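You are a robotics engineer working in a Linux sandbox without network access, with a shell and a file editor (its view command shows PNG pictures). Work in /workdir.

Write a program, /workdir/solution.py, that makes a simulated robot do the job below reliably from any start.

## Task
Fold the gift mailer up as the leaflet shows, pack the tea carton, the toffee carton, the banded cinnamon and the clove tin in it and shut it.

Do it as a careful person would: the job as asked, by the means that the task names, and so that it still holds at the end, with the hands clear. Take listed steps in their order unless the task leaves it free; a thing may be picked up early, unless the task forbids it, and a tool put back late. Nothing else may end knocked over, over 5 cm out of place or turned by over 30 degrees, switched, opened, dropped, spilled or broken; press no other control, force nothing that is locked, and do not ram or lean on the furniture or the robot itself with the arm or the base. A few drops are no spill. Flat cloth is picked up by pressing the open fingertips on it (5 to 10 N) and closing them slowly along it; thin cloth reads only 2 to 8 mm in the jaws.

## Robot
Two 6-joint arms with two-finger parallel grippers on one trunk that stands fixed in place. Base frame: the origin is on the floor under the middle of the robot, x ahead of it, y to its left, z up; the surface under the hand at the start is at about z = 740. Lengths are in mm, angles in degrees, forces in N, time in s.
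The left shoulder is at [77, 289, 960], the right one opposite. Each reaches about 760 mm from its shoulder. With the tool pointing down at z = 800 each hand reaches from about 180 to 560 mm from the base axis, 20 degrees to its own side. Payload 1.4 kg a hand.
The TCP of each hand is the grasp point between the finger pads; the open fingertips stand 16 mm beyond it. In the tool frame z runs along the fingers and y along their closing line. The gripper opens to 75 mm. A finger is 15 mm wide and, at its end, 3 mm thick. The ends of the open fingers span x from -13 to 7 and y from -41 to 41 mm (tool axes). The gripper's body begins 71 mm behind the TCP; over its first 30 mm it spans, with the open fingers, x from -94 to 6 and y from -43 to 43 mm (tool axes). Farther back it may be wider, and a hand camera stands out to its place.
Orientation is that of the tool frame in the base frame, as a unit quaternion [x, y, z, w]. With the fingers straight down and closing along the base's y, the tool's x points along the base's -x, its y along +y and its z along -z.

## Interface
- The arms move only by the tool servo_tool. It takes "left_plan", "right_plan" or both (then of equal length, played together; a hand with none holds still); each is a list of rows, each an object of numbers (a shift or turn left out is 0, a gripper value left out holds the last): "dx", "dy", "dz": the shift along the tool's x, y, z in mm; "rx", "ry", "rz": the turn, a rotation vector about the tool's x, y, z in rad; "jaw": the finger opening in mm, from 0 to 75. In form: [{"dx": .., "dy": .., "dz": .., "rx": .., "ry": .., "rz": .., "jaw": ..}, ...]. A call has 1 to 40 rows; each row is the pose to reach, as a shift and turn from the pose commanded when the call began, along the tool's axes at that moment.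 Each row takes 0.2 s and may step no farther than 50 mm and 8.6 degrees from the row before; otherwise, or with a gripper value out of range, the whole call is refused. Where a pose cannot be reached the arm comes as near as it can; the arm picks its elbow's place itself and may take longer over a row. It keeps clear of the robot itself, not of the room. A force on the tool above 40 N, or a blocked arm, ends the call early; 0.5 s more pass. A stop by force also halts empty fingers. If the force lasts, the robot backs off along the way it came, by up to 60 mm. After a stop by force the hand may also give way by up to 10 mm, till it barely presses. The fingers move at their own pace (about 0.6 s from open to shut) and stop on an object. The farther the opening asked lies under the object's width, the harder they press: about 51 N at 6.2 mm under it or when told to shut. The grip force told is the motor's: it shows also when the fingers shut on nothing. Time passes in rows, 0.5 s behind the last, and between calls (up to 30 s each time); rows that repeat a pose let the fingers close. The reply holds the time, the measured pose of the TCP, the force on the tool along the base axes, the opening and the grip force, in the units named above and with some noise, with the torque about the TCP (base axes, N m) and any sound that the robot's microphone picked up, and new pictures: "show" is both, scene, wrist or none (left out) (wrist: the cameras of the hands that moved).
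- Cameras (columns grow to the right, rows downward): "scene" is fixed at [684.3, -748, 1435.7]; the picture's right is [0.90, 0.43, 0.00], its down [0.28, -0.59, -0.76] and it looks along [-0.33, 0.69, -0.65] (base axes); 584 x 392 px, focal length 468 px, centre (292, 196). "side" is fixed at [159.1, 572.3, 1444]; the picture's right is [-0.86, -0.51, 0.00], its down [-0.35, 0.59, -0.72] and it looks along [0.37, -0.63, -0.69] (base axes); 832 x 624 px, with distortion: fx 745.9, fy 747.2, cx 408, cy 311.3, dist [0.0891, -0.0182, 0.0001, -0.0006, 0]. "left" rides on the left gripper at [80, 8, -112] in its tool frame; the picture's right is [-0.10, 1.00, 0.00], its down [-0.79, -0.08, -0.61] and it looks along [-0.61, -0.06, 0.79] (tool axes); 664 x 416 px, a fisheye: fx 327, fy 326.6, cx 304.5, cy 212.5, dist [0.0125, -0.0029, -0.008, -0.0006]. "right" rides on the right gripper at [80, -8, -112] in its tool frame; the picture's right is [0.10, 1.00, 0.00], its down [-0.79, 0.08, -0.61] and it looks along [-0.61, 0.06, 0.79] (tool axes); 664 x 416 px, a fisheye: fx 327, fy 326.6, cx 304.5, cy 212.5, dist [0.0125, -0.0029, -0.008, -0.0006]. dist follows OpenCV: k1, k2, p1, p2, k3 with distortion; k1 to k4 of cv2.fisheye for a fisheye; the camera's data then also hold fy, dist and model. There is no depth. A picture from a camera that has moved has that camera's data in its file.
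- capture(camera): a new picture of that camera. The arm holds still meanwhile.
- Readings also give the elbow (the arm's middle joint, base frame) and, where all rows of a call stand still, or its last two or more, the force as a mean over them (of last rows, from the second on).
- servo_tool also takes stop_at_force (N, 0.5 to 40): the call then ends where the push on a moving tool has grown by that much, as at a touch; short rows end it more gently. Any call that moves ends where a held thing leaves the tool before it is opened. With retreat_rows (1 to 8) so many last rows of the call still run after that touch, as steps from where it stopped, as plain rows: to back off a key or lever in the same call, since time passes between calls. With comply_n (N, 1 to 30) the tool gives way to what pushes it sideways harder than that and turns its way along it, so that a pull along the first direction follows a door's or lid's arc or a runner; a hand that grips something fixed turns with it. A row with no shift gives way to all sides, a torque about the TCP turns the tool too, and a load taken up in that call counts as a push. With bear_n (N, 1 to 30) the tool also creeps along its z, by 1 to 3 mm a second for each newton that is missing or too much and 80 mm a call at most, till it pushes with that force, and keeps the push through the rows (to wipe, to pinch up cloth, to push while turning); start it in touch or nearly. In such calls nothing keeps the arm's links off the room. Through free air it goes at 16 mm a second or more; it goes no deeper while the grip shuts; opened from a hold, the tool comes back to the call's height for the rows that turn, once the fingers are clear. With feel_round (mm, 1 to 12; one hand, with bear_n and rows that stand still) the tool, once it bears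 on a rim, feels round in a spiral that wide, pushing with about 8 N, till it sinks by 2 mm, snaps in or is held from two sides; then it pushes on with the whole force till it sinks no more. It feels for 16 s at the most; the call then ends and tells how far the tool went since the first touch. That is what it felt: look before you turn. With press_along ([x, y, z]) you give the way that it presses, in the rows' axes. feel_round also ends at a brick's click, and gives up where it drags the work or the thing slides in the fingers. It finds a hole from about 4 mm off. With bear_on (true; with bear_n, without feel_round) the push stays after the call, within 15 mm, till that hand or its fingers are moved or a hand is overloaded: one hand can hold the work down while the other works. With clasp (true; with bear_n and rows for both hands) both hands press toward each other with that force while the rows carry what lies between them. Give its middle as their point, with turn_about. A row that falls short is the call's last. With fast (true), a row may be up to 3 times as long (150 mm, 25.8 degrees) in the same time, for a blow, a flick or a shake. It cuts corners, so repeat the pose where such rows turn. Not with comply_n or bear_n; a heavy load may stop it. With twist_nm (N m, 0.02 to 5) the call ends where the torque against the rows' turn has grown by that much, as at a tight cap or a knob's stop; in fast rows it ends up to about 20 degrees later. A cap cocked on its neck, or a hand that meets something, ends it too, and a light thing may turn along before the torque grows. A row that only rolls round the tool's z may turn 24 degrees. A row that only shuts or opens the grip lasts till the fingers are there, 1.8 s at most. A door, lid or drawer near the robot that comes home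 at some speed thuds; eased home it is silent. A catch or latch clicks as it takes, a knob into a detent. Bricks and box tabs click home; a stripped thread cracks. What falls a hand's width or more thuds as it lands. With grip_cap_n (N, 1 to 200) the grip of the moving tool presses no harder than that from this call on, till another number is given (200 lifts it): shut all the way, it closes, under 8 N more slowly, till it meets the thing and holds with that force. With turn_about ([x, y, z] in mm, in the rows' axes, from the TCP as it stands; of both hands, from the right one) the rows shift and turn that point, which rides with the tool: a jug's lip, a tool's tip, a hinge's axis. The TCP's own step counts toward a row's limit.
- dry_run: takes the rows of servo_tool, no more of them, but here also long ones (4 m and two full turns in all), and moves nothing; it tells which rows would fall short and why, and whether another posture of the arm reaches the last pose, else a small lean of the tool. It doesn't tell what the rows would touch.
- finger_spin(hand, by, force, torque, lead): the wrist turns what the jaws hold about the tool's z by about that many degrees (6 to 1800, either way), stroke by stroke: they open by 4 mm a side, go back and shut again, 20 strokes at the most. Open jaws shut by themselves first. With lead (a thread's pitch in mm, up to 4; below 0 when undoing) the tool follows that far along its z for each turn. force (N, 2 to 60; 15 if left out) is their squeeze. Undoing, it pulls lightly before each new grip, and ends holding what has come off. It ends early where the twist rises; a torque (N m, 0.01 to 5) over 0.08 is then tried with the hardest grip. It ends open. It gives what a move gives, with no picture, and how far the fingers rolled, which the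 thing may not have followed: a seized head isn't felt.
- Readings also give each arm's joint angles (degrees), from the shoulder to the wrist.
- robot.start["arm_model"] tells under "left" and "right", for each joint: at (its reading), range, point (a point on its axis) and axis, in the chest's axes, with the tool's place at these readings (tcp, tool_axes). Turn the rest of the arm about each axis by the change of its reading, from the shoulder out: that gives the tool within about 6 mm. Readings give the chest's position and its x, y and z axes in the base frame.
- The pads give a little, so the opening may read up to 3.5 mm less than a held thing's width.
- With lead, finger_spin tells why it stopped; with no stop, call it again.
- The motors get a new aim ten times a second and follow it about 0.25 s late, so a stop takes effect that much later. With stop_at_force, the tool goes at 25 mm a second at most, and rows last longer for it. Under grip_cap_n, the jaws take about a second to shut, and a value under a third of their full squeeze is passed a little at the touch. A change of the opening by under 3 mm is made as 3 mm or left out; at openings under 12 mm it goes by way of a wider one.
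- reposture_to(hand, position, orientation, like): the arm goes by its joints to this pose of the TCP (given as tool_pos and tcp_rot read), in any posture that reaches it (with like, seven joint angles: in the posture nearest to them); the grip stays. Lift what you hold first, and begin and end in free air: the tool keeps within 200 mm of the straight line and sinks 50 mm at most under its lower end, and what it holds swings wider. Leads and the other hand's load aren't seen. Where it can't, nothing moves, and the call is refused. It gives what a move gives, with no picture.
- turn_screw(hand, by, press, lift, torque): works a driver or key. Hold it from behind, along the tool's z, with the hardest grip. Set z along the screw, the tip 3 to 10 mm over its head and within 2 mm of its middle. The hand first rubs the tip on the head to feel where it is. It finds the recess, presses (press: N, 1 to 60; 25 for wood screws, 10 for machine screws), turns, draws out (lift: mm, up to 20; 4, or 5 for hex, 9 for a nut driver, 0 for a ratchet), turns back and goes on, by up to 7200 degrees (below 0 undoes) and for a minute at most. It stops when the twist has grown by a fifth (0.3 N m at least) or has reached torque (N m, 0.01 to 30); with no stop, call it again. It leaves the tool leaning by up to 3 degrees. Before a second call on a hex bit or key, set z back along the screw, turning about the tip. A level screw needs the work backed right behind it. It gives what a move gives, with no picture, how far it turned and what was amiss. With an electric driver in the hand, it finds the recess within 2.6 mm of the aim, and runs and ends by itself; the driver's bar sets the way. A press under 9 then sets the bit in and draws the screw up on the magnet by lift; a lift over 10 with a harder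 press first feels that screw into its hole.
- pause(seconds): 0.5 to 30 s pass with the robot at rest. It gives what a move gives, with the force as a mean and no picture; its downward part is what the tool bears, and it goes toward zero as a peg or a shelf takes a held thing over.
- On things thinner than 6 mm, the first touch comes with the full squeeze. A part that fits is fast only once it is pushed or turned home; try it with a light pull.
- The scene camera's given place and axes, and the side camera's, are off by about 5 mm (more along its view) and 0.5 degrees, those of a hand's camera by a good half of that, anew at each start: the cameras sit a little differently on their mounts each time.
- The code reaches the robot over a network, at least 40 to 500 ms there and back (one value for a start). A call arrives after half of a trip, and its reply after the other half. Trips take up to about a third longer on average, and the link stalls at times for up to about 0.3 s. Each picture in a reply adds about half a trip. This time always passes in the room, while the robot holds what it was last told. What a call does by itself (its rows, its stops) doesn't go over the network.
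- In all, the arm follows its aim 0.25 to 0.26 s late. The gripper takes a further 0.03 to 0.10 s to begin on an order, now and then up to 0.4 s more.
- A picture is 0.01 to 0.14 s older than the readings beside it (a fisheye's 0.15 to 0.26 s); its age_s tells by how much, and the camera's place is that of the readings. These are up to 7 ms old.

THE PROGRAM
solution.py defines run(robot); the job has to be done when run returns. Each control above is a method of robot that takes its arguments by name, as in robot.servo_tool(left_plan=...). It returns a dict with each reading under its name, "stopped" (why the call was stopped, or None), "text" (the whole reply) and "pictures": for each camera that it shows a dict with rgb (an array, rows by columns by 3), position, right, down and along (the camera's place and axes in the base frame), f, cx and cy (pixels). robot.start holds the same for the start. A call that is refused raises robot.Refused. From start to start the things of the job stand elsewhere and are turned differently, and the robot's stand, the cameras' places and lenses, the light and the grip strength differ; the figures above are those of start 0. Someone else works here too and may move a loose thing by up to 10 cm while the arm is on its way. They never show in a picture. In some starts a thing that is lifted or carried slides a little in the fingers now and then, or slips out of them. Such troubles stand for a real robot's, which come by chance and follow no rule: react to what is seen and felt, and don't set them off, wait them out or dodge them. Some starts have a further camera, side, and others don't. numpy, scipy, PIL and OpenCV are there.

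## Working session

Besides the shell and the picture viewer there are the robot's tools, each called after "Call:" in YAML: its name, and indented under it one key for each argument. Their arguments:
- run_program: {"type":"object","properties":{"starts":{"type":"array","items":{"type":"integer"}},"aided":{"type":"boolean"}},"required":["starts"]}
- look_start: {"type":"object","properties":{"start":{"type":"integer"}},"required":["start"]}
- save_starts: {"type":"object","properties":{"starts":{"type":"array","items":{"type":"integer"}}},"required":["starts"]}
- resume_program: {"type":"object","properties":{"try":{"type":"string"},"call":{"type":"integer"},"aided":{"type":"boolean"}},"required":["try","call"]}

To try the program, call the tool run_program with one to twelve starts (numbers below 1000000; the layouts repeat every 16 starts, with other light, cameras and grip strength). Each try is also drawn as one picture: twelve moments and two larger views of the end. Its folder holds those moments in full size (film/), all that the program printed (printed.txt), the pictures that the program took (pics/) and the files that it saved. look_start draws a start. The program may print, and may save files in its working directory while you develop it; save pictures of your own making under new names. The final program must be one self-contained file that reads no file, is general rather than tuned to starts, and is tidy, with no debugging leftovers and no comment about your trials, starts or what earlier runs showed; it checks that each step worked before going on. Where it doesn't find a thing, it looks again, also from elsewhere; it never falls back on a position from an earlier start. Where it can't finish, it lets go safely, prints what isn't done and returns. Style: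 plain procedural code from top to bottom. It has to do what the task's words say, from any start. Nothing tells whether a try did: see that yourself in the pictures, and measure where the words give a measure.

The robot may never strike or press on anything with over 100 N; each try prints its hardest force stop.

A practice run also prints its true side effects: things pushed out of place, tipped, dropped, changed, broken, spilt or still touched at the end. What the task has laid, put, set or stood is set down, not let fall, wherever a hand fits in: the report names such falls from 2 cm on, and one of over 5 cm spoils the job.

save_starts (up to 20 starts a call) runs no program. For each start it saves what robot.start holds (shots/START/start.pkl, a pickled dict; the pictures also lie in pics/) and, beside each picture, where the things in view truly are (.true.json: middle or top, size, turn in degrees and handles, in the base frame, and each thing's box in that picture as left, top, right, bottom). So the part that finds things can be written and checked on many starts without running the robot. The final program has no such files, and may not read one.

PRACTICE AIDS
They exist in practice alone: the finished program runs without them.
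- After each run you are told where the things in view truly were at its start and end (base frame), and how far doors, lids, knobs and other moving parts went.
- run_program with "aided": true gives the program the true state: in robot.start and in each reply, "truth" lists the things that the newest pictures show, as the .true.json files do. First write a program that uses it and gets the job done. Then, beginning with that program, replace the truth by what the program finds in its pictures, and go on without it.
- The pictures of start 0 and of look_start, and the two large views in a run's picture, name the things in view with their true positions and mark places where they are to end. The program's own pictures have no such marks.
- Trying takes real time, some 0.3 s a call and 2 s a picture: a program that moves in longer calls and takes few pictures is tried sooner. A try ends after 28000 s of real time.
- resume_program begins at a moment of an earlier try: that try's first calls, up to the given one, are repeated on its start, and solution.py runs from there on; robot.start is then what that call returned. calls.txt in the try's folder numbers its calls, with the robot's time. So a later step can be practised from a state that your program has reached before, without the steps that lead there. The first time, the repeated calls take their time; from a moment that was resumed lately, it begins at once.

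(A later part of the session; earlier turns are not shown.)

```bash
cd /workdir; cat parts/50_fold.py
```

```text
# ----------------------------------------------------------------- folding

DWELL = 10
CORNER = np.array([4, 0, 16])


def hold_down(robot, hand, place, rot, force, jaw, aside=0):
    move(robot, hand, (place + 60 * Z + aside, rot), (place + 15 * Z, rot), jaw=jaw, step=30)
    move(robot, hand, (place, rot), (place, rot, -force * Z), step=5.5)


def lift_off(robot, hand, height=60, aside=0):
    place, rot = where(hand, which="planned")
    move(robot, hand, (place, rot), (place + height * Z + aside, rot))


def peel(robot, hand, panel, edge, rot, angle, squeeze):
    """Raise a flat panel: one finger bears behind its crease, the other rolls its edge up.

    The roll begins slowly, so that the outer finger slides up to the edge before it lifts.
    """
    out = toward(*PANELS[panel][1])
    hinge, press = np.cross(out, Z), -(11 + 1.15 * squeeze) * (Z + 0.17 * out)
    rot = turn(hinge, -2) @ rot
    move(robot, hand, (on(panel, edge) - 32.5 * out + 25 * Z, rot), jaw=75, step=35, settle=2)
    glance(robot, hand)
    place = on(panel, edge) - 32.5 * out
    move(robot, hand, (place, rot), (place, rot, -12 * Z), step=10)
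    point = fingertip(rot, -out, 75)
    place, rot = where(hand, point)
    move(robot, hand, (place, rot, press), (place, turn(hinge, -1) @ rot, press), point=point)
    point = fingertip(rot, -out, set_jaws(robot, hand, 50, cap=squeeze))
    rep('shut',hand)
    place, rot = where(hand, point)
    stops = [(place, turn(hinge, part) @ rot, press)
             for part in (*np.arange(0, 6, 0.6), *np.linspace(6, angle, 14))]
    move(robot, hand, *stops, point=point)
    rep('rolled',hand)
    held = arms[hand]["width"] > 52.5
    place, rot = stops[-1][:2]
    set_jaws(robot, hand, 75)
    move(robot, hand, (place, rot), (place + 15 * Z + 5 * out, rot),
         (place + 70 * Z, turn(hinge, -angle) @ rot), point=point)
    if not held:
        raise Trouble(f"the fingers slipped off the {panel} wall")


def against(crease, panel, spot, angle, rot, moment):
    """A stop that holds a crease at an angle by a spot of a panel, against a moment in N mm."""
    place = on(panel, spot, {crease: angle})
    way = on(panel, spot, {crease: angle + 1}) - place
    return place, rot, way * np.radians(moment) / dot(way, way)


def steps(first, last, step=9):
    return np.linspace(first, last, 2 + int(abs(last - first) / step))


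def pinch(robot, hand, cap):
    """Shut the fingers on card."""
    if not 1 < set_jaws(robot, hand, 0, cap) < 9:
        raise Trouble(f"the {hand} fingers missed the card")


def hold_base(robot):
    hold_down(robot, "left", at(34, 62, CARD), aim(-0.55 * Y - Z, Y), 17, 0)


def front_grip(angle, tip=0):
    """A grip on the front wall at an angle, with the base tipped up about the back crease."""
    hinge, axis = at(56.5, 0, CARD / 2), toward(0, 1, 0)
    place = on("front", (-91, -40, 0), {"front": angle})
    return (hinge + turn(axis, tip) @ (place - hinge),
            turn(axis, angle + tip - 90) @ tool((0, 0.8, -1), (0, -1, 0)))


def overfold_front(robot):
    """Turn the gripped front wall in over the base, hold it there to set, and let it go."""
    move(robot, "right", *[(*front_grip(angle), -3 * Z) for angle in steps(82, 128, 7)],
         front_grip(128))
    rot = front_grip(128)[1]
    set_jaws(robot, "right", 20)
    point = fingertip(rot, toward(-1, 0, 0), 20)

    def stop(angle, moment):
        return against("front", "front", (-103, -40, -3), angle, rot, moment)

    place = stop(146, 0)[0]
    move(robot, "right", stop(126, 240), stop(136, 280), (place, rot, toward(3, 0, -8)),
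         (place, rot, toward(4, 0, -12)), point=point, step=5)
    robot.pause(seconds=DWELL)
    move(robot, "right", *[stop(angle, 0) for angle in steps(142, 125)], point=point, step=12)
    stops = [(stop(angle, 0)[0], front_grip(angle)[1]) for angle in steps(120, 80)]
    move(robot, "right", *stops, point=point, jaw=35)
    lift_off(robot, "right", 70)


def fold_front(robot):
    """Push the front wall up by its raised edge, against a finger in line; grip and overfold it."""
    def scoop(angle):
        force = between(angle, {16: (6.5, 0, 0.8), 26: (6.8, 0, 0.8),
                                45: (5.5, 0, 0.3), 66: (4.5, 0, 0)})
        return on("front", (-119.2, -38, -CARD / 2), {"front": angle}), rot, toward(*force)

    brace = at(42, -18, CARD), tool((-0.4, -1.1, -1), (0, 1, 0))
    hold_down(robot, "left", *brace, 21, 0)
    move(robot, "left", (*brace, toward(-2.5, 0, -21)))
    rot, start = front_grip(82)[1], min(folded("front"), 60)
    place = scoop(start)[0]
    pad = fingertip(rot, toward(-1, 0, 0), 72.6) - min(16, (place[2] - TABLE - 6) / 0.78) * Z
    move(robot, "right", *[(place + toward(-11, *way), front_grip(90)[1])
                           for way in ((-20, 75), (0, 0))], point=pad, jaw=75, step=18)
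    move(robot, "right", (place, rot), *[scoop(angle) for angle in steps(start, 66, 5)], point=pad)
    move(robot, "right", front_grip(82), jaw=25, step=6, grip_cap_n=30)
    pinch(robot, "right", 30)
    lift_off(robot, "left", 70)
    hold_base(robot)
    doubt(PLACE, (8, 8, 3))
    assume(CREASE["front"], 80, 5)
    look(robot, "left", "right")
    overfold_front(robot)
    lift_off(robot, "left", 90)


def crease_back(robot):
    """Hold the back wall down and tip the base up by the front wall. Ends with the base held."""
    hold_down(robot, "left", at(83, 60, CARD), tool((-0.05, -0.4, -1), (0, 1, 0)), 14, 0)
    place, rot = front_grip(folded("front"))
    move(robot, "right", (place + toward(0, -50, 85), rot), jaw=40, step=35)
    move(robot, "right", (place, rot), front_grip(82), step=20, settle=2)
    pinch(robot, "right", 30)
    tips = [front_grip(82 - 0.68 * tip, tip) for tip in np.linspace(0, 75, 11)]
    move(robot, "right", *tips, *tips[:4:-1])
    lift_off(robot, "left", 130)
    move(robot, "right", *tips[4::-1])
    hold_base(robot)
    doubt(PLACE, (8, 8, 3))
    assume(CREASE["front"], 79, 5)
    assume(CREASE["back"], 23, 6)
    look(robot, "left", "right")
    let_go(robot, "right", 40)


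def between(value, table):
    """Read off a table of {value: point} by straight lines."""
    return np.array([np.interp(value, list(table), column) for column in zip(*table.values())])


def fold_back(robot):
    """Sweep the lid up from behind: first with the base held, then on with a side wall held."""
    def stop(angle, moment):
        along = between(angle, {20: (0.5, 0.75, -0.45), 45: (0.25, 0.88, -0.4),
                                75: (-0.1, 0.95, -0.28), 100: (-0.2, 0.85, -0.45),
                                135: (0, 0.75, -0.65)})
        spot = between(angle, {20: (250, -88, -7), 70: (242, -85, -7), 85: (205, -85, -9),
                               110: (136, -85, -13), 146: (131, -85, -15)})
        return against("back", "back", spot, angle, tool(along, (-1, 0, 0)), moment)

    point, start = TIP - 27 * Z, min(folded("back") - 4, 65)
    place, rot, _ = stop(start, 0)
    move(robot, "right", (at(30, -200, 130), rot),
         (place - 60 * rot[:, 2] + toward(-20, -30, 15), rot),
         (place - 45 * rot[:, 2], rot), (place, rot), point=point, jaw=0)
    move(robot, "right", *[stop(angle, 220) for angle in steps(start, 70)], point=point, step=15)
    robot.pause(seconds=3)
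    move(robot, "right", *[stop(angle, 0) for angle in steps(65, 30)], point=point)
    lift_off(robot, "left", 90)
    hold_down(robot, "left", at(0, 205, CARD), tool((0, -0.7, -1), (0, 1, 0)), 20, 75)
    move(robot, "right", *[stop(angle, 220) for angle in steps(30, 105, 5)], point=point, step=15)
    place, rot, _ = stop(146, 0)
    move(robot, "right", *[stop(angle, 220) for angle in steps(105, 146, 3)],
         (place, rot, toward(-4.5, 0, -13.5)), point=point, step=15)
    robot.pause(seconds=DWELL)
    peek(robot, "scene",'back max')
    place, rot, _ = stop(72, 0)
    move(robot, "right", *[stop(angle, 0) for angle in steps(142, 72, 6)],
         (place + toward(-10, -70, 10), stop(30, 0)[1]), point=point)
    lift_off(robot, "left")


def front_hold(hand):
    side = SIDE[hand]
    return at(-56.5, 48 * side, 44), tool((0, -side, -1), (0, side, 0))


def hold_front(robot, hand, bear=13):
    """Grip the front wall, set it upright and bear down on it."""
    side, (place, rot) = SIDE[hand], front_hold(hand)
    wall = on("front", (-101, 48 * side, 0))
    move(robot, hand, (wall + toward(0, 60 * side, 85), rot), jaw=45, step=35)
    move(robot, hand, (wall, rot), step=20, settle=2)
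    pinch(robot, hand, 35)
    move(robot, hand, (place, rot), settle=2)
    move(robot, hand, (place, rot, -bear * Z))
    assume(CREASE["front"], 90, 2)
    glance(robot, OTHER[hand])


def glance(robot, hand):
    """Make sure from one hand that the mailer is still where it was."""
    before = at(0, 0, 0)
    doubt(PLACE, (4, 4, 2))
    if misfit(look(robot, hand)) > 0.05 or np.linalg.norm(at(0, 0, 0) - before) > 22:
        raise Trouble("the mailer has moved")


def let_go(robot, hand, jaw, back=80):
    """Take the push off, open the fingers and draw them back."""
    place, rot = where(hand)
    move(robot, hand, (place, rot), settle=2)
    set_jaws(robot, hand, jaw)
    move(robot, hand, (place + 10 * Z - back * rot[:, 2], rot))


def stand_by(robot, *hands):
    """Take hands out to their own sides, where their cameras see the whole mailer."""
    middle = np.maximum(at(-30, 0, 215), (300, -np.inf, 0))
    plans = {hand: path(hand, (middle + 205 * SIDE[hand] * Y,
                               aim(np.array([0.15, -0.75 * SIDE[hand], -0.65]), -X)), step=35)
             for hand in hands}
    send(robot, plans, dict.fromkeys(hands, 75), settle=3)
    for hand in hands:
        if arms[hand]["unsure"]:
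            take_up_command(robot, hand)


def ear_tool(hand, wall, angle):
    poses = {"front": {0: (0.45, -0.58, -0.8, -0.3, 1, 0), 90: (0.15, -0.7, -0.7, -0.25, 1, 0),
                       150: (0.05, -0.65, -0.72, -0.15, 1, 0)},
             "back": {10: (-0.1, -0.75, -0.65, -1, 0, 0), 50: (0.3, -0.72, -0.65, -1, 0, 0),
                      90: (0.8, -0.65, -0.65, -1, 0, 0), 150: (1, -0.6, -0.68, -1, 0, 0)}}[wall]
    return tool(*between(angle, poses).reshape(2, 3) * (1, SIDE[hand], 1))


def fold_ear(robot, hand, wall):
    """Push an ear round, low down so that its wall stays put, and hold it there to set."""
    side, ear, end = SIDE[hand], f"{hand} {wall} ear", 1 if wall == "back" else -1

    def stop(angle, moment):
        return against(ear, ear, (79 * end, 136 * side, -5), angle, ear_tool(hand, wall, angle),
                       moment)

    start = folded(ear)
    place, rot, _ = stop(start - 32, 0)
    move(robot, hand, (place + toward(0, 75 * side, 75), rot),
         (place + toward(0, 20 * side, 15), rot), jaw=0, step=35)
    move(robot, hand, (place, rot), *[stop(angle, 65) for angle in steps(start, 152, 8)], step=10)
    robot.pause(seconds=DWELL)

    rot = stop(120, 0)[1]
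    stops = [(stop(angle, 0)[0], rot) for angle in steps(135, 80, 15)]
    move(robot, hand, *stops, (stops[-1][0] + toward(-10, 65 * side, 60), rot))


def stand_lid_up(robot, hand):
    """Push the back wall upright by the tuck flap; its crease's friction then keeps it there."""
    side = SIDE[hand]
    rot = tool((0.15, -0.8 * side, -0.6), (-1, 0, 0))

    def stop(angle, moment):
        return against("back", "back", (262, 68 * side, -9), angle, rot, moment)

    start = folded("back") - 7
    place = stop(start, 0)[0]
    move(robot, hand, (at(20, 175 * side, 250), rot), (place - 75 * rot[:, 2], rot), (place, rot),
         jaw=0, step=35)
    move(robot, hand, *[stop(angle, 90) for angle in steps(start, 93, 3)], step=12)
    place = stop(83, 0)[0]
    move(robot, hand, (place, rot), (place - 75 * rot[:, 2], rot), (at(0, 175 * side, 250), rot))
    stand_by(robot, hand)
    assume(CREASE["back"], 87, 5)
    glance(robot, hand)


def side_tool(hand, lean, pitch=0.55):
    """Fingers that close across a side wall, leaning out from the mailer by so many degrees."""
    return turn(toward(SIDE[hand], 0, 0), -lean) @ tool((pitch, 0, -1), (-1, 0, 0))


def side_bend(hand):
    return folded(f"{hand} top") + folded(f"{hand} inner")


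def side_stop(hand, outer, top, inner, lever, force, lean=55, jaw=56):
    """A stop with the upper finger on a side's inner wall, so far from its crease."""
    side, rot, way = SIDE[hand], side_tool(hand, lean), np.radians(outer + top + inner + 65)
    angles = {f"{hand} outer": outer, f"{hand} top": top, f"{hand} inner": inner}
    place = on(f"{hand} inner", (0, (173 + lever) * side, -2), angles)
    return (place + rot[:, 1] * np.sign(rot[:, 1] @ toward(0, side, 0)) * jaw / 2, rot,
            force * toward(0, side * np.cos(way), np.sin(way)), jaw)


def lift_side(robot, hand):
    """Feel for the table, slide under a side's edge, lift it and open the fingers.

    An inner wall that is bent far is lifted close to its crease, or it would give way.
    """
    side, bend = SIDE[hand], side_bend(hand)
    inner, lever = np.clip(bend + 9, 31, 75), np.interp(bend, (23, 30), (40, 18))
    rot, place = side_tool(hand, 55), at(0, 254 * side, 0)
    move(robot, hand, (place + 90 * Z, rot), (place + 22 * Z, rot), point=CORNER, jaw=0, step=35)
    move(robot, hand, (place, rot), (place, rot, -5 * Z), point=CORNER, step=4, settle=2)
    rep('touch',hand,CORNER)
    low = np.clip(where(hand, CORNER)[0][2] - TABLE, -6, 12) + 3
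    under = at(0, (177 + lever * np.cos(np.radians(bend))) * side, low)
    move(robot, hand, (place + low * Z, rot), (under, rot), point=CORNER, step=7)
    rep('under',hand,CORNER)
    lifts = [side_stop(hand, 58 * part, 4, inner, lever + (18 - lever) * part, 1, jaw=0)[:3]
             for part in np.linspace(0, 1, 5)]
    move(robot, hand, *lifts, point=CORNER, step=10)
    rep('lifted',hand,CORNER)
    for jaw in (20, 40, 56):
        move(robot, hand, side_stop(hand, 58, 4, inner, 17, 0.6, jaw=jaw)[:3], point=CORNER,
             jaw=jaw, settle=0)


def roll_side(robot, hand):
    """Roll a lifted side's end over the ears.

    The upper finger draws away from the creases as it pushes, so that both of them bend.
    """
    follow(robot, hand, [side_stop(hand, *stop) for stop in (
        (75, 4, 33, 16, 1.2), (90, 6, 38, 16, 2.5), (90, 12, 48, 18, 4, 52),
        (90, 25, 50, 21, 4, 45), (90, 42, 50, 24, 3.7, 36), (90, 60, 50, 28, 3.3, 25),
        (88, 76, 50, 33, 3, 12), (86, 84, 54, 40, 2.7, 3, 50))], CORNER)


def close_side(robot, hand):
    """Push a side whose end is bent already upright, and turn that end down."""
    side = SIDE[hand]
    stops = [(at(3, out * side, up), side_tool(hand, lean), toward(0, -push * side, -bear), jaw)
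             for out, up, lean, push, bear, jaw in (
                 (155, 57, 55, 0, 0, 56), (112, 57, 55, 2, 0, 56), (91, 58, 55, 4, 0, 56),
                 (84, 50, 35, 3, 2, 52), (82, 41, 15, 2, 3, 48), (83, 35, 0, 1, 2, 44))]
    follow(robot, hand, stops, CORNER, 5)


def fold_side(robot, hand):
    """Fold a side wall over the ears, from flat or from wherever it has sprung back to."""
    if folded(f"{hand} outer") > 30 and side_bend(hand) > 60:
        move(robot, hand, (at(0, 200 * SIDE[hand], 120), side_tool(hand, 55)), point=CORNER,
             jaw=56, step=35)
    else:
        lift_side(robot, hand)
    if side_bend(hand) > 50:
        close_side(robot, hand)
    else:
        roll_side(robot, hand)
    seat_tabs(robot, hand)


def seat_tabs(robot, hand):
    """Squeeze a rolled side shut, and press its tabs into their slots with the palm."""
    side, palm, rot = SIDE[hand], np.array([5, 0, -71]), side_tool(hand, 0, 1.1)
    place, inward = at(-32, 99 * side, 71), toward(0, -side, 0)
    rep('rolled',hand,CORNER)
    move(robot, hand, (at(5, 85 * side, 20), side_tool(hand, 0), -2 * Z), point=CORNER, jaw=38)
    rep('down',hand,CORNER)
    if where(hand)[0][2] > TABLE + 52:
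        raise Trouble(f"the {hand} side does not go down between the walls")
    move(robot, hand, (place + 12 * inward, rot, -Z), point=palm, jaw=33, step=12)
    for force in (14, 18, 22):
        move(robot, hand, (place, rot, inward), point=palm, jaw=0, grip_cap_n=21 + force, settle=7)
        move(robot, hand, (place, rot, inward - force * Z), point=palm)
        rep('press',hand,palm)
        set_jaws(robot, hand, 9)
        set_jaws(robot, hand, 14)
        rep('eased',hand,palm)
        if "click" in sounds:
            break
    move(robot, hand, (place, rot), (place + 30 * Z, side_tool(hand, 0)), point=palm, jaw=25)
    let_go(robot, hand, 25, 55)
```

```bash
cd /workdir; cat parts/70_shut.py parts/80_steps.py parts/90_run.py
```

```text
# ---------------------------------------------------------------- shutting

def fold_wing(robot, hand, angle=160):
    """Draw a wing round with one finger, then squeeze it against the lid to set."""
    side, wing = SIDE[hand], hand + " wing"
    rot = tool((0, -side, -0.58), (0, 0, -1))
    point = fingertip(rot, toward(-1, 0, 0), 56)

    def stop(angle, moment):
        return against(wing, wing, (165, 131 * side, -3), angle, rot, moment)

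    start = folded(wing)
    place = stop(start - 28, 0)[0]
    move(robot, hand, (place + toward(0, 55 * side, 30), rot), (place, rot), point=point,
         jaw=56, step=35)
    move(robot, hand, *[stop(part, 115) for part in steps(start, 125, 8)], point=point, step=10)
    peek(robot,'scene','125')
    jaw = 3 + 38 * np.tan(np.radians(180 - angle))
    middle = on("lid", (176, 55 * side, jaw / 2 - CARD / 2))
    move(robot, hand, (middle, rot), jaw=jaw, grip_cap_n=200, settle=3)
    robot.pause(seconds=DWELL)
    peek(robot,'scene','max')
    move(robot, hand, (stop(135, 0)[0], rot), point=fingertip(rot, toward(-1, 0, 0), 36), jaw=36)
    move(robot, hand, *[stop(part, 0) for part in steps(125, 85, 10)],
         (stop(85, 0)[0] + toward(0, 80 * side, 30), rot), point=point, jaw=56)


def crease_tuck(robot):
    """Grip the tuck flap and turn it as far as the wrist goes."""
    def grip(angle):
        return (on("tuck", (266, -40, 0), {"tuck": angle}),
                turn(toward(0, -1, 0), angle) @ tool((0, 0.55, -1), (0, -1, 0)))

    start = folded("tuck")
    place, rot = grip(start)
    move(robot, "right", (at(0, -170, 285), rot), (place - 60 * rot[:, 2], rot), (place, rot),
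         jaw=50, step=30)
    pinch(robot, "right", 30)
    move(robot, "right", *[grip(angle) for angle in steps(start, 78, 6)])
    robot.pause(seconds=DWELL / 2)
    move(robot, "right", *[grip(angle) for angle in steps(78, 45, 6)])
    let_go(robot, "right", 30, 60)


def tuck_in(robot):
    """Press the tuck flap down and carry it into the mailer between the fingertips."""
    def stop(lid, tuck, force, jaw):
        rot = turn(across, 4 + 0.58 * lid) @ tool((0, 0.45, -1), (0, -1, 0))
        near = on("tuck", (274, -25, -2), {"lid": lid, "tuck": tuck})
        return near - rot @ (fingertip(rot, toward(-1, 0, 0), jaw) - TIP), rot, force, jaw

    aside = toward(0, 70, 0)
    hold_down(robot, "left", at(-15, 100.5, 64.5), side_tool("left", 50, 0.1), 16, 0, aside)
    glance(robot, "right")
    across, first = toward(0, -1, 0), 0.85 * folded("lid")
    place, rot = stop(folded("lid"), folded("tuck"), NO_FORCE, 75)[:2]
    move(robot, "right", (place + toward(-15, -30, 45), rot), (place + 8 * Z, rot), jaw=75)
    follow(robot, "right", [
        stop(first + lid, tuck, turn(across, first) @ toward(ahead, 0, -down), jaw)
        for lid, tuck, ahead, down, jaw in ((7, 65, 0.9, 2.5, 75), (7, 85, 1.6, 4.5, 75),
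                                            (7, 105, 1.7, 5, 66), (8, 122, 1.7, 5, 52),
                                            (10, 132, 1, 5, 38))], most=3)
    peek(robot,'scene','wedge')
    lift_off(robot, "left", 70, aside)
    follow(robot, "right", [stop(lid, 132, -4.5 * Z, 38)
                            for lid in (*steps(first + 18, 72, 10), 72)], most=5)
    peek(robot,'scene','in')
    press_lid(robot, 58, 74, 3.5)
    place, rot = where("right")
    move(robot, "right", (place, rot), settle=2)
    move(robot, "right", (at(-52, -25, 73), rot), point=fingertip(rot, toward(-1, 0, 0), 56),
         jaw=56, step=6, settle=3)
    lift_off(robot, "right", 90)
    peek(robot,'scene','free')


def on_lid(angle, force=0):
    return on("lid", (205, 58, -2), {"lid": angle}), tool((0.1, -0.95, -1), (0, 1, 0)), -force * Z


def press_lid(robot, start, end, force):
    """Bring the left fingers over the lid and press it from one angle to another."""
    place, rot, _ = on_lid(start)
    move(robot, "left", (place + toward(10, 60, 65), rot), (place, rot), jaw=0, step=30)
    move(robot, "left", on_lid(end, force), step=8)


def shut_lid(robot):
    if folded("lid") < 68:
        tuck_in(robot)
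    else:
        press_lid(robot, folded("lid") - 12, 74, 2)
    move(robot, "left", *[on_lid(angle, 5) for angle in steps(74, 90, 5)], step=10)
    move(robot, "left", on_lid(90, 15), settle=3)
    robot.pause(seconds=3 * DWELL)
    peek(robot,'scene','pressed')
    lift_off(robot, "left", 70)


# --------------------------------------------------------------- the steps
# Each step returns the creases that it has worked on, with the angles it expects of them.

TRIES = 5


def inspect(robot, expected):
    """Measure the mailer from both sides; failing that, from above."""
    doubt([CREASE[crease] for crease in ("front", "back", "lid")], 2.5)
    for crease, angle in expected.items():
        assume(CREASE[crease], angle, 5)
    stand_by(robot, "left", "right")
    for hand in SIDE:
        assume(PLAY[hand], 0, JOINT_PLAY)
    views = [photograph(robot, name) for name in ("left", "right", "scene")]
    if not (fit_mailer(views, expected) or fit_mailer(views + overview(robot, -25, 25), expected)):
        raise Trouble("the mailer is not seen as it should be")
    return views


def set_straight(robot):
    """Bring the mailer back to the work place if it has strayed."""
    shift, angle, slack = astray()
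    if abs(shift[0]) < 1.5 * slack and abs(shift[1]) < 28 and abs(angle) < 7 or folded("lid") > 25:
        return
    if folded("front") < 50:
        lay_blank(robot)
    else:
        hand, yaw = nearest_hand(at(-56.5, 0, 0)), belief["values"][2] + angle
        place = at(*CENTRE) + shift - turn(Z, yaw) @ CENTRE
        hold_front(robot, hand, 0)
        assume(PLACE, (*place[:2], yaw), np.array([6, 6, 3]))
        move(robot, hand, front_hold(hand), step=8, settle=3)
        let_go(robot, hand, 45)
    inspect(robot, {})


def attempt(robot, work, expected, done):
    """Do a piece of work till the pictures show that it is done."""
    for _ in range(TRIES):
        try:
            set_straight(robot)
            work()
            inspect(robot, expected)
        except Trouble as trouble:
            recover(robot, trouble)
            inspect(robot, {crease: folded(crease) for crease in expected})
        if done():
            return
        say('NOT DONE',expected)
    raise Trouble("could not fold: " + ", ".join(expected))


def raise_front_edge(robot):
    def work():
        hand = "left" if belief["values"][2] > 10 else "right"
        rot = tool((0, -0.12 * SIDE[hand], -1), (0, SIDE[hand], 0))
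        make_way(robot, OTHER[hand])
        peel(robot, hand, "front", (-119.2, -66, 0), rot, 44, next(squeezes))

    squeezes = cycle((10, 13, 11))
    stand_by(robot, "left", "right")
    attempt(robot, work, {"front": 16}, lambda: folded("front") > 10)


def raise_side_edges(robot):
    for hand, side in SIDE.items():
        crease, squeezes = f"{hand} inner", cycle((7, 10, 12))

        def work():
            peel(robot, hand, crease, (0, 233.7 * side, 0), side_tool(hand, 0, 0.08),
                 52 - 1.3 * max(folded(crease) - 1, 0), next(squeezes))

        attempt(robot, work, {crease: 21}, lambda: folded(crease) > 12)


def raise_front(robot):
    for hand in SIDE:
        doubt(CREASE[f"{hand} front ear"], 1)

    def work():
        fold_front(robot)
        for hand in SIDE:
            assume(CREASE[f"{hand} front ear"], -15, 4)

    attempt(robot, work, {"front": 85}, lambda: folded("front") > 74)


def raise_back(robot):
    def work():
        if folded("back") < 14:
            crease_back(robot)
        else:
            hold_base(robot)
        fold_back(robot)
        doubt(CREASE["front"], 5)
        assume(CREASE["left inner"], 14, 5)
        for hand in SIDE:
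            assume(CREASE[f"{hand} back ear"], -16, 4)

    attempt(robot, work, {"back": 88}, lambda: folded("back") > 76)


def turn_ears_in(robot):
    for hand in SIDE:
        ears = {f"{hand} {wall} ear": wall for wall in ("back", "front")}

        def work():
            hold_front(robot, OTHER[hand])
            if folded("back") < 84 and folded(f"{hand} back ear") < 76:
                stand_lid_up(robot, hand)
            for ear, wall in ears.items():
                if folded(ear) < 76:
                    fold_ear(robot, hand, wall)
            stand_by(robot, hand)
            let_go(robot, OTHER[hand], 45)
            doubt([CREASE["front"], CREASE["back"]], 7)

        attempt(robot, work, dict.fromkeys(ears, 90), lambda: min(map(folded, ears)) >= 76)


def roll_sides(robot):
    for hand in ("right", "left"):
        side = [f"{hand} {part}" for part in ("outer", "top", "inner")]

        def work():
            hold_front(robot, OTHER[hand])
            if folded("back") < 85:
                stand_lid_up(robot, hand)
            fold_side(robot, hand)
            stand_by(robot, hand)
            let_go(robot, OTHER[hand], 45)

        sounds.clear()
        attempt(robot, work, dict.fromkeys(side, 90),
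                lambda: "click" in sounds and min(map(folded, side)) > 70)
        assume([CREASE[crease] for crease in (*side, f"{hand} front ear", f"{hand} back ear")],
               90, 0.5)
        save(hand + 'side')


def pack_goods(robot):
    for name in PACKING:
        for _ in range(6):
            try:
                set_straight(robot)
                make_ready(robot, name)
                pack(robot, nearest_hand(room[name]), name)
                break
            except Trouble as trouble:
                lost_at = where(nearest_hand(room[name]))[0]
                recover(robot, trouble)
                views = inspect(robot, {})
                if fell_inside(views, name, lost_at):
                    break
                search(robot, [name], views)
                say('   found',name,local(room[name][:3]),room[name][3])
        else:
            raise Trouble(f"the {name} could not be packed")
        inspect(robot, {})
        goods()


def turn_flaps_in(robot):
    for hand in SIDE:
        def work():
            hold_front(robot, OTHER[hand])
            fold_wing(robot, hand)
            stand_by(robot, hand)
            let_go(robot, OTHER[hand], 45)

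        attempt(robot, work, {f"{hand} wing": 92}, lambda: folded(f"{hand} wing") > 82)

    def work():
        hold_front(robot, "left")
        crease_tuck(robot)
        stand_by(robot, "right")
        let_go(robot, "left", 45)

    attempt(robot, work, {"tuck": 41}, lambda: folded("tuck") > 30)


def shut(robot):
    attempt(robot, lambda: shut_lid(robot), {"lid": 90, "tuck": 90}, lambda: folded("lid") > 83)


def clear_table(robot):
    search(robot, list(GOODS), survey(robot))
    room["middle"] = work_place()
    say('goal',room['middle'])
    for name in sorted(GOODS, key=lambda name: room[name][0]):
        make_ready(robot, name)


STEPS = [clear_table, lay_blank, raise_front_edge, raise_front, raise_side_edges, raise_back,
         turn_ears_in, roll_sides, pack_goods, turn_flaps_in, shut]


def run(robot):
    start_belief()
    arms.update({hand: {"jaw": 75, "unsure": False} for hand in SIDE})
    note_readings(robot.start)
    for hand in SIDE:
        rest_where_read(hand)
    for number, step in enumerate(STEPS):
        try:
            step(robot)
        except (Trouble, ValueError, robot.Refused) as trouble:
            recover(robot, trouble)
            names = [left.__name__.replace("_", " ") for left in STEPS[number:]]
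            print("not done:", ", ".join(names))
            return
    print("done")
```

```bash
cd /workdir; cat parts/35_goods.py parts/25_find.py; sed -n 1,240p parts/30_move.py
```

```text
# ---------------------------------------------------------- handling goods

GRIP = np.array([-4, 0, 8])
PITCH = 36
BULGES = np.array([(86, 0, -118), (-94, 43, -86), (-94, -43, -86), (0, 22, 16), (0, -22, 16)])


def holding(pitch=PITCH, roll=0):
    """The tool's axes in those of a good that it grips across its width."""
    return turn(X, roll) @ turn(Y, -pitch) @ TOOL_DOWN


def grip_at(pose, hold, lift=0):
    return pose[:3] + (15 + lift) * Z, turn(Z, pose[3]) @ hold


def leeway(hand, place, rot, point=TIP):
    """How much room a pose leaves to the joints' limits, the trunk and the leaflet."""
    joints, spare = solve(hand, place, rot, point)
    position, rot = forward(hand, joints)[:2]
    bulges = position + BULGES @ rot.T
    return min(spare, np.maximum(bulges[:, 0] - TRUNK, bulges[:, 2] - 925).min(),
               charted(room["clear"], bulges[:3]).min() - 25)


def choose_grip(hand, name, pose, holds):
    """The good's pose, turned as its symmetry allows, and the first hold within reach."""
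    poses = [pose + (0, 0, 0, spin) for spin in range(0, 360, 15 if name == "clove tin" else 180)]
    for hold in holds:
        rooms = [min(leeway(hand, *grip_at(turned, hold, lift), GRIP) for lift in (0, 80))
                 for turned in poses]
        if max(rooms) > 10:
            return poses[np.argmax(rooms)], hold
    return None


def take(robot, hand, name, holds):
    """Look at a good from close above and grip it; its pose and the hold, or None."""
    width = GOODS[name][1]
    for _ in range(3):
        grip = choose_grip(hand, name, room[name], holds)
        if grip is None:
            return None
        pose, hold = grip
        travel(robot, hand, *grip_at(pose, hold, 80), GRIP, jaw=75, settle=2)
        seen = find_good([photograph(robot, hand)], name, pose[2] - TABLE, pose[:3])
        if seen is None:
            return None
        room[name] = seen
        say('seen',name,seen,T.get(name,{}).get('centre'),T.get(name,{}).get('yaw'))
        change = np.r_[seen[:3] - pose[:3], wrap(seen[3] - pose[3], 180) * (name != "clove tin")]
        pose = pose + change
        if np.abs(change).max() > 20 or leeway(hand, *grip_at(pose, hold), GRIP) < 8:
            continue
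        move(robot, hand, grip_at(pose, hold, 24), point=GRIP, step=18, jaw=min(width + 28, 75))
        move(robot, hand, grip_at(pose, hold), point=GRIP, step=5)
        if abs(set_jaws(robot, hand, 0, cap=10) - width) < 6:
            rep('held',hand,GRIP)
            return pose, hold
        rep('missed',hand,GRIP)
        set_jaws(robot, hand, 75)
        move(robot, hand, grip_at(pose, hold, 80), point=GRIP)
    return None


def set_down(robot, hand, name, pose, hold):
    move(robot, hand, grip_at(pose, hold, 16), point=GRIP, step=12, settle=2, patience=0)
    move(robot, hand, grip_at(pose, hold, -1), point=GRIP, step=5, settle=2, patience=0)
    if where(hand, GRIP)[0][2] > grip_at(pose, hold, 16)[0][2]:
        raise Trouble("something lies under the " + name)
    if arms[hand]["width"] < GOODS[name][1] - 12:
        raise Trouble(f"the {name} is no longer in the fingers")
    set_jaws(robot, hand, GOODS[name][1] + 8)
    room[name] = pose
    move(robot, hand, grip_at(pose, hold, 25), point=GRIP, step=10, settle=0)


# ----------------------------------------------------------------- finding
# A good's pose is the middle of its foot and the turn of its length: x, y, z, degrees.

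GOODS = {"tea carton": (75, 45, 20), "toffee carton": (70, 42, 18),
         "banded cinnamon": (90, 28, 19), "clove tin": (48, 48, 19)}
TRUNK = 187
CELL = 4
GRID = np.stack(np.meshgrid(np.arange(0, 1000, CELL), np.arange(-800, 800, CELL), [0],
                            indexing="ij"), axis=-1)[:, :, 0].astype(float)
IN_RANGE = ((np.hypot(GRID[..., 0] - 60, np.abs(GRID[..., 1]) - 300) < 770)
            & (np.abs(GRID[..., 1]) < 690))
room = {}


def from_above(view, height):
    """What a view shows at each cell of a level plane; grey where it shows nothing."""
    camera = true_camera(view, belief["values"])
    points = GRID + (TABLE + height) * Z
    kinds = read(view["kind"] + 1, project(view, camera, points), 0) - 1
    ahead = unit(points - camera[0]) @ camera[1][:, 2] > (0.3 if view["name"] in SIDE else 0.65)
    return np.where(ahead & (kinds >= 0), kinds, KIND["grey"])


def around(chart, near, far):
    """The mean of a chart over a ring round each cell."""
    cells = np.arange(-(far // CELL), far // CELL + 1) * CELL
    radius = np.hypot(*np.meshgrid(cells, cells))
    ring = np.float32((radius >= near) & (radius <= far))
    return cv2.filter2D(np.float32(chart), -1, ring / ring.sum(), borderType=cv2.BORDER_CONSTANT)


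def corners(name, pose):
    length, width, height = GOODS[name]
    angles = np.radians(np.arange(45, 405, 22.5 if length == width else 90))
    ring = np.c_[np.cos(angles), np.sin(angles), 0 * angles]
    foot = ring / ring.max() * (length / 2, width / 2, 0) @ turn(Z, pose[3]).T + pose[:3]
    return np.r_[foot, foot + height * Z]


def fit_good(view, name, pose):
    """The pose near a guess where a good's outline best covers its colour, and how well."""
    camera = true_camera(view, belief["values"])
    own = np.uint8(view["kind"] == KIND[name])
    ground = (view["kind"] == KIND["table"]) | cv2.erode(view["card"], np.ones((5, 5)))

    def shares(pose):
        hull = cv2.convexHull(np.int32(project(view, camera, corners(name, pose)) * 16))
        mask = cv2.fillConvexPoly(np.zeros_like(own), hull, 1, shift=4)
        return np.array([cv2.countNonZero(mask & own), cv2.countNonZero(mask & ground),
                         cv2.contourArea(hull) / 256 + 1])

    for size in (8, 8, 4, 2, 1, 1):
        for way in np.array([(0, 0, 0, 3), (1, 0, 0, 0), (0, 1, 0, 0)]):
            trials = pose + np.outer((0, 1, -1, 2, -2, 3, -3, 4, -4),
                                     way * size / 2 * (1, 1, 1, 1.8))
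            pose = max(trials, key=lambda trial: shares(trial) @ (1, -1, 0))
    own, ground, area = shares(pose)
    return pose, (own - ground / 2) / area


def without_mailer(view):
    """A view with the mailer painted over, as the shade in it has the cinnamon's colour."""
    mask = silhouette(view, true_camera(view, belief["values"]), belief["values"])
    return dict(view, kind=np.where(mask, np.uint8(KIND["card"]), view["kind"]))


def find_good(views, name, floor=0, near=None, within=140):
    """Search views for a good that lies on the table or on card; None if it isn't seen."""
    if floor == 0 and folded("front") > 50:
        views = [without_mailer(view) for view in views]
    on_table, scores = room["table"] > 24, []
    for view in views:
        kinds = from_above(view, floor + 15)
        own, ground = kinds == KIND[name], (kinds <= KIND["card"]) & (room["table"] > 0)
        score = (around(1.5 * (own & on_table) - 0.5 * (kinds > KIND["grey"]), 0, 36).clip(0)
                 * (around(ground, 56, 76) - 2 * around(own, 56, 76)))
        if near is not None:
            score *= np.linalg.norm((GRID - near)[..., :2], axis=2) < within
        scores.append(score)
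    total = np.sum(scores, axis=0) * on_table * IN_RANGE
    cell = np.unravel_index(total.argmax(), total.shape)
    guess = np.r_[GRID[cell][:2], TABLE + floor, 0]
    pose, quality = max((fit_good(view, name, guess) for view, score in zip(views, scores)
                         if score[cell] > 0.02), key=lambda fit: fit[1], default=(None, 0))
    return pose if quality > 0.22 and charted(on_table, pose) else None


def find_blank(views):
    """Search views for the flat blank, at all turns; its place and how well it fits."""
    kinds = np.array([from_above(view, CARD) for view in views])
    card, table = (kinds == KIND["card"]).sum(axis=0), (kinds == KIND["table"]).sum(axis=0)
    chart = np.float32((card - table) / np.maximum(card + table, 1))
    cells = np.arange(-80, 81) * CELL
    spots = np.stack(np.meshgrid(cells, cells, [0], indexing="ij"), axis=-1)[:, :, 0]
    fits = []
    for yaw in range(-180, 180, 4):
        inside = np.float32(panel_at(spots @ turn(Z, yaw)) >= 0)
        shape = 2 * inside - cv2.dilate(inside, np.ones((15, 15)))
        score = cv2.filter2D(chart, -1, shape / np.abs(shape).sum(), borderType=cv2.BORDER_CONSTANT)
        fits.append((score.max(), *GRID.reshape(-1, 3)[score.argmax(), :2], yaw))
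    return max(fits)[1:], max(fits)[0]


def footprint(place):
    """The cells that the flat blank covers at a place."""
    return panel_at((GRID - (*place[:2], 0)) @ turn(Z, place[2])) >= 0


def bare_top(view):
    """The cells that show the table's own shade of green, and not that of a neighbouring one."""
    green = view["hue"][..., 1]
    own = np.abs(green - np.median(green[view["kind"] == KIND["table"]])) < 0.02
    kind = np.where(own, view["kind"], np.uint8(KIND["grey"]))
    return from_above(dict(view, kind=kind), 0) == KIND["table"]


def map_table(views):
    """Chart the table top, and how far each cell is from what stands behind it."""
    bare = np.any([bare_top(view) for view in views], axis=0)
    pieces = label(binary_opening(bare | footprint(belief["values"][PLACE]), iterations=2))[0]
    top = np.uint8(pieces == np.bincount(pieces[pieces > 0]).argmax())
    top = cv2.morphologyEx(top, cv2.MORPH_CLOSE, np.ones((27, 27))) > 0
    room["table"] = CELL * (distance_transform_edt(top) - distance_transform_edt(~top))
    room["clear"] = CELL * distance_transform_edt(top | (GRID[..., 0] < 500))


def charted(chart, points):
    cells = np.clip((points[..., :2] - GRID[0, 0, :2]) / CELL, 0, np.array(chart.shape) - 1)
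    return chart[np.int32(cells[..., 0]), np.int32(cells[..., 1])]


# ------------------------------------------------------------------ moving
# The joints are soft, so a push is made by commanding each joint as much
# beyond its place as its spring needs to give the torque.

STIFFNESS = np.radians([80, 80, 80, 10, 10, 10.0])
FRICTION = np.array([0.3, 0.85, 0.5, 0.55, 0.35, 0.45]) + BACKLASH
TIP = np.array([-1.5, 0, 16])
NO_FORCE = np.zeros(3)
sounds = set()


class Trouble(Exception):
    """A step could not be done as planned."""


def note_readings(reply):
    sounds.update(re.findall(r"\w+", " ".join(re.findall(r"heard:(.*)", reply["text"]))))
    for hand, arm in arms.items():
        if hand + "_joint angles" in reply:
            arm["read"] = np.delete(np.array(reply[hand + "_joint angles"], float), 2)
        if hand + "_grip_width" in reply:
            arm["width"] = reply[hand + "_grip_width"]


def rest_where_read(hand):
    arm = arms[hand]
    arm.update(sent=arm["read"], planned=arm["read"], way=np.zeros(6), force=NO_FORCE,
               torque=np.zeros(6))


def take_up_command(robot, hand):
    """Give an arm in free air its command outright, as a move that fell short leaves it unknown."""
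    joints, arms[hand]["unsure"] = arms[hand]["sent"], False
    position, rot = forward(hand, joints)[:2]
    note_readings(robot.reposture_to(
        hand=hand, position=position.tolist(), like=np.insert(joints, 2, 0).tolist(),
        orientation=Rotation.from_matrix(rot).as_quat().tolist()))


def aim(along, camera_side):
    """Tool axes with the fingers along one way and the hand's camera toward another."""
    z = unit(along)
    x = unit(camera_side - z * dot(camera_side, z))
    return np.c_[x, np.cross(z, x), z]


def where(hand, point=TIP, which="read"):
    """The place of a point of the tool, and the tool's axes."""
    arm = arms[hand]
    joints = arm[which] - (arm["way"] * BACKLASH if which == "read" else 0)
    position, rot = true_tool(hand, joints, belief["values"])[:2]
    return position + rot @ point, rot


def solve(hand, place, rot, point=TIP):
    """The joint readings that bring a point of the tool to a place, and the room left."""
    goal = position = place - rot @ point
    asked = rot
    for _ in range(3):
        got, got_rot = true_tool(hand, inverse(hand, position, asked)[0], belief["values"])[:2]
        position, asked = position + goal - got, rot @ got_rot.T @ asked
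    return inverse(hand, position, asked)


def reach(hand, place, rot, point=TIP):
    """The joints for a pose; at the end of the arm's range the fingers point a little outward."""
    axis = unit(np.cross(rot[:, 2], (place - forward(hand, JOINT_ZERO)[2][0]) * (1, 1, 0)))
    for pitch in range(0, 31, 2):
        joints, room = solve(hand, place, turn(axis, pitch) @ rot, point)
        if room > 3:
            return joints
    raise Trouble(f"the {hand} hand cannot reach {np.round(place)}")


def command(hand, joints, force=NO_FORCE, point=TIP):
    """What to send so that the arm rests at these joints and pushes with this force."""
    arm = arms[hand]
    position, rot, pivots, axes = forward(hand, joints)
    torque = np.cross(axes, position + rot @ point - pivots) @ force / 1000
    way = np.clip(arm["way"] + (joints - arm["planned"]) / 0.1, -1, 1)
    arm.update(planned=joints, way=way, force=force, torque=torque)
    return np.clip(joints + way * FRICTION + torque / STIFFNESS, JOINT_LOW + 0.5, JOINT_HIGH - 0.5)


def path(hand, *stops, point=TIP, step=25):
    """Commands for straight moves through stops of (place, axes) or (place, axes, force)."""
    legs = []
    place, rot = where(hand, point, "planned")
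    force = arms[hand]["force"]
    for stop in stops:
        goal, goal_rot, goal_force = (*stop, NO_FORCE)[:3]
        swing = Rotation.from_matrix(goal_rot @ rot.T).as_rotvec()
        count = 1 + int(max(np.linalg.norm(goal - place) / step, np.linalg.norm(swing) / 0.09,
                            np.linalg.norm(goal_force - force) / 2.5))
        for part in np.arange(1, count + 1) / count:
            joints = reach(hand, place + (goal - place) * part,
                           Rotation.from_rotvec(swing * part).as_matrix() @ rot, point)
            legs.append((joints, force + (goal_force - force) * part))
        place, rot, force = goal, goal_rot, goal_force
    return [command(hand, joints, force, point) for joints, force in legs]


def gap(hand, start, end):
    """The shift and turn between two commands, along the tool's axes at the first."""
    (a, a_rot), (b, b_rot) = forward(hand, start)[:2], forward(hand, end)[:2]
    return np.r_[a_rot.T @ (b - a), Rotation.from_matrix(a_rot.T @ b_rot).as_rotvec()]


def short_rows(plans):
    """The hands' commands side by side, with rows put in between where a step is too long."""
    rows = [{hand: arms[hand]["sent"] for hand in plans}]
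    for number in range(max(len(plan) for plan in plans.values())):
        last = rows[-1]
        row = {hand: plan[min(number, len(plan) - 1)] for hand, plan in plans.items()}
        gaps = np.array([gap(hand, last[hand], row[hand]) for hand in plans])
        parts = 1 + int(max(np.linalg.norm(gaps[:, :3], axis=1).max() / 42,
                            np.linalg.norm(gaps[:, 3:], axis=1).max() / 0.135))
        rows += [{hand: last[hand] + (row[hand] - last[hand]) * (part + 1) / parts
                  for hand in plans} for part in range(parts)]
    return rows[1:]


def send(robot, plans, jaws=None, settle=1, patience=5, **options):
    """Play the hands' commands together.

    Card that yields between the fingers reads as a thing lost from them, and a light knock as
    a load. Any stop slackens both arms, so they take up their commands again, gently, as often
    as patience allows; after a load, only once.
    """
    moving, rows = list(plans), short_rows(plans)
    rows += rows[-1:] * settle
    for hand, jaw in (jaws or {}).items():
        arms[hand]["jaw"] = jaw
    while rows:
        calls = {hand + "_plan": [
            dict(zip(("dx", "dy", "dz", "rx", "ry", "rz"),
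                     gap(hand, arms[hand]["sent"], row[hand]).tolist()),
                 jaw=float(arms[hand]["jaw"]))
            for row in rows[:40]] for hand in rows[0]}
        reply = robot.servo_tool(**calls, **options)
        note_readings(reply)
        stop = re.search(r"row (\d+) \((\w+) hand\)(.*left the tool)?", reply["stopped"] or "")
        short = re.search(r"out of reach.*?row (\d+).*?short by (\S+) mm and (\S+)", reply["text"])
        cost = 1 if stop and (stop[3] or stop[2] not in moving) else 3
        if stop and patience >= cost:
            patience -= cost
            rest = rows[min(int(stop[1]), 40, len(rows)) - 1:]
            plans = {hand: [row.get(hand, arm["sent"]) for row in rest]
                     for hand, arm in arms.items()}
            for hand, arm in arms.items():
                arm["sent"] = arm["read"]
                plans[hand][:1] = np.linspace(arm["read"], plans[hand][0], 6)[1:]
            rows = short_rows(plans)
        elif reply["stopped"] or short and max(float(short[2]), float(short[3])) > 4.5:
            for hand in arms if reply["stopped"] else rows[0]:
                rest_where_read(hand)
            raise Trouble(f"a move ended early ({reply['stopped'] or 'out of reach'})")
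        else:
            played = int(short[1]) if short else 40
            for hand, joints in rows[:played][-1].items():
                arms[hand]["sent"] = joints
                arms[hand]["unsure"] |= bool(short)
            rows = rows[played:]


def move(robot, hand, *stops, point=TIP, step=25, jaw=None, **options):
    jaws = None if jaw is None else {hand: jaw}
    send(robot, {hand: path(hand, *stops, point=point, step=step)}, jaws, **options)


def travel(robot, hand, place, rot, point=TIP, **options):
    """Go straight to a place, turning the tool the way that the wrist's range allows."""
    start, joints = where(hand, point, "planned")[0], arms[hand]["planned"]
    change = reach(hand, place, rot, point) - joints
    stops = [(start + (place - start) * part,
              true_tool(hand, joints + change * part, belief["values"])[1])
             for part in np.linspace(0, 1, 2 + int(np.abs(change).max() / 25))[1:]]
    move(robot, hand, *stops, point=point, step=35, **options)


def follow(robot, hand, stops, point=TIP, most=8):
    """Go through stops of (place, axes, force, opening), making up for each lag by more force."""
    extra = NO_FORCE
    for place, rot, force, jaw in stops:
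        move(robot, hand, (place, rot, force + extra), point=point, step=12, jaw=jaw)
        rep('  follow',hand,point)
        position, rot, pivots, axes = forward(hand, arms[hand]["read"])
        lever = np.cross(axes, position + rot @ point - pivots)
        give = lever.T @ (lever / STIFFNESS[:, None]) * np.radians(1) / 1000
        extra = extra + 0.7 * np.linalg.solve(give, place - where(hand, point)[0])
        extra *= min(1, most / np.linalg.norm(extra))


def set_jaws(robot, hand, jaw, cap=200):
    send(robot, {hand: [arms[hand]["sent"]] * 5}, {hand: jaw}, grip_cap_n=cap)
    return arms[hand]["width"]


def at(x, y, z):
    """A place in the mailer's axes, z counted from the table."""
    return np.r_[belief["values"][:2], TABLE] + toward(x, y, z)


def toward(x, y, z):
    return turn(Z, belief["values"][2]) @ (x, y, z)


def on(panel, point, angles=None):
    """Where a point of the flat blank is now, or would be with some creases at other angles."""
    values = belief["values"].copy()
    for crease, angle in (angles or {}).items():
        values[CREASE[crease]] = angle
    rots, shifts = panel_frames(values)
    return rots[NAMES.index(panel)] @ point + shifts[NAMES.index(panel)]


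def tool(along, camera_side):
    """Tool axes from two ways in the mailer's axes."""
    return aim(toward(*along), toward(*camera_side))


def fingertip(rot, way, jaw):
    """The tip, in the tool's axes, of the finger that stands farther along a way."""
    return TIP + Y * np.sign(rot[:, 1] @ way) * (jaw / 2 + 1.2)


def photograph(robot, name):
    reply = robot.capture(camera=name)
    note_readings(reply)
    return take_view(name, reply["pictures"][name])


def look(robot, *names, reaches=(12, 6, 4, 3, 3)):
    views = [photograph(robot, name) for name in names]
    for name in set(names) & set(SIDE):
        assume(PLAY[name], 0, JOINT_PLAY)
    fit_views(views, reaches)
    return views
```

```bash
cd /workdir; ls runs/098_start100 runs/098_start92; cat runs/098_start100/printed.txt; tail -120 runs/098_start100/calls.txt | cut -c1-200 | head -70
```

```text
runs/098_start100:
calls.txt
film
film.png
pics
printed.txt
solution.py

runs/098_start92:
calls.txt
film
film.png
pics
printed.txt
solution.py
trouble: a move ended early (stopped in row 9 (right hand): the arm was blocked; the commanded pose is now the measured one)
trouble: the mailer has moved
trouble: a move ended early (out of reach)
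trouble: could not fold: lid, tuck
not done: shut
721 1733.0 s servo_tool
722 1733.4 s capture
723 1739.0 s servo_tool
724 1740.4 s servo_tool
725 1741.7 s servo_tool
726 1743.1 s servo_tool
727 1744.4 s servo_tool
728 1745.6 s servo_tool
729 1748.8 s servo_tool
730 1750.1 s servo_tool
731 1751.5 s servo_tool
732 1752.8 s servo_tool
733 1754.1 s servo_tool
734 1755.4 s servo_tool
735 1756.8 s servo_tool
736 1758.0 s servo_tool
737 1763.3 s servo_tool
738 1764.9 s servo_tool
739 1767.0 s servo_tool
740 1770.1 s servo_tool
741 1772.0 s servo_tool
742 1774.0 s servo_tool
743 1776.4 s servo_tool
744 1807.1 s pause
745 1808.4 s servo_tool
746 1812.2 s servo_tool
747 1818.6 s servo_tool
748 1818.8 s capture
749 1819.2 s capture
750 1819.6 s capture
751 1830.1 s servo_tool
752 1832.4 s servo_tool
753 1835.6 s servo_tool
754 1836.9 s servo_tool
755 1838.0 s servo_tool
756 1838.2 s capture
757 1841.6 s servo_tool
758 1843.0 s servo_tool
759 1845.7 s servo_tool
760 1847.5 s servo_tool
761 1852.5 s servo_tool
762 1852.8 s capture
763 1853.1 s capture
764 1853.5 s capture
765 1858.4 s servo_tool
766 1862.2 s servo_tool
767 1862.5 s capture
768 1862.8 s capture
769 1867.3 s servo_tool
770 1870.3 s servo_tool
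771 1870.5 s capture
772 1874.7 s servo_tool
773 1876.1 s servo_tool
774 1877.4 s servo_tool
775 1878.8 s servo_tool
776 1880.1 s servo_tool
777 1881.3 s servo_tool
778 1884.5 s servo_tool
779 1885.6 s servo_tool
780 1887.0 s servo_tool
781 1888.4 s servo_tool
782 1889.7 s servo_tool
783 1891.1 s servo_tool
784 1892.4 s servo_tool
785 1893.5 s servo_tool
786 1898.9 s servo_tool
787 1900.5 s servo_tool
788 1902.4 s servo_tool
789 1905.2 s servo_tool
790 1907.1 s servo_tool
```

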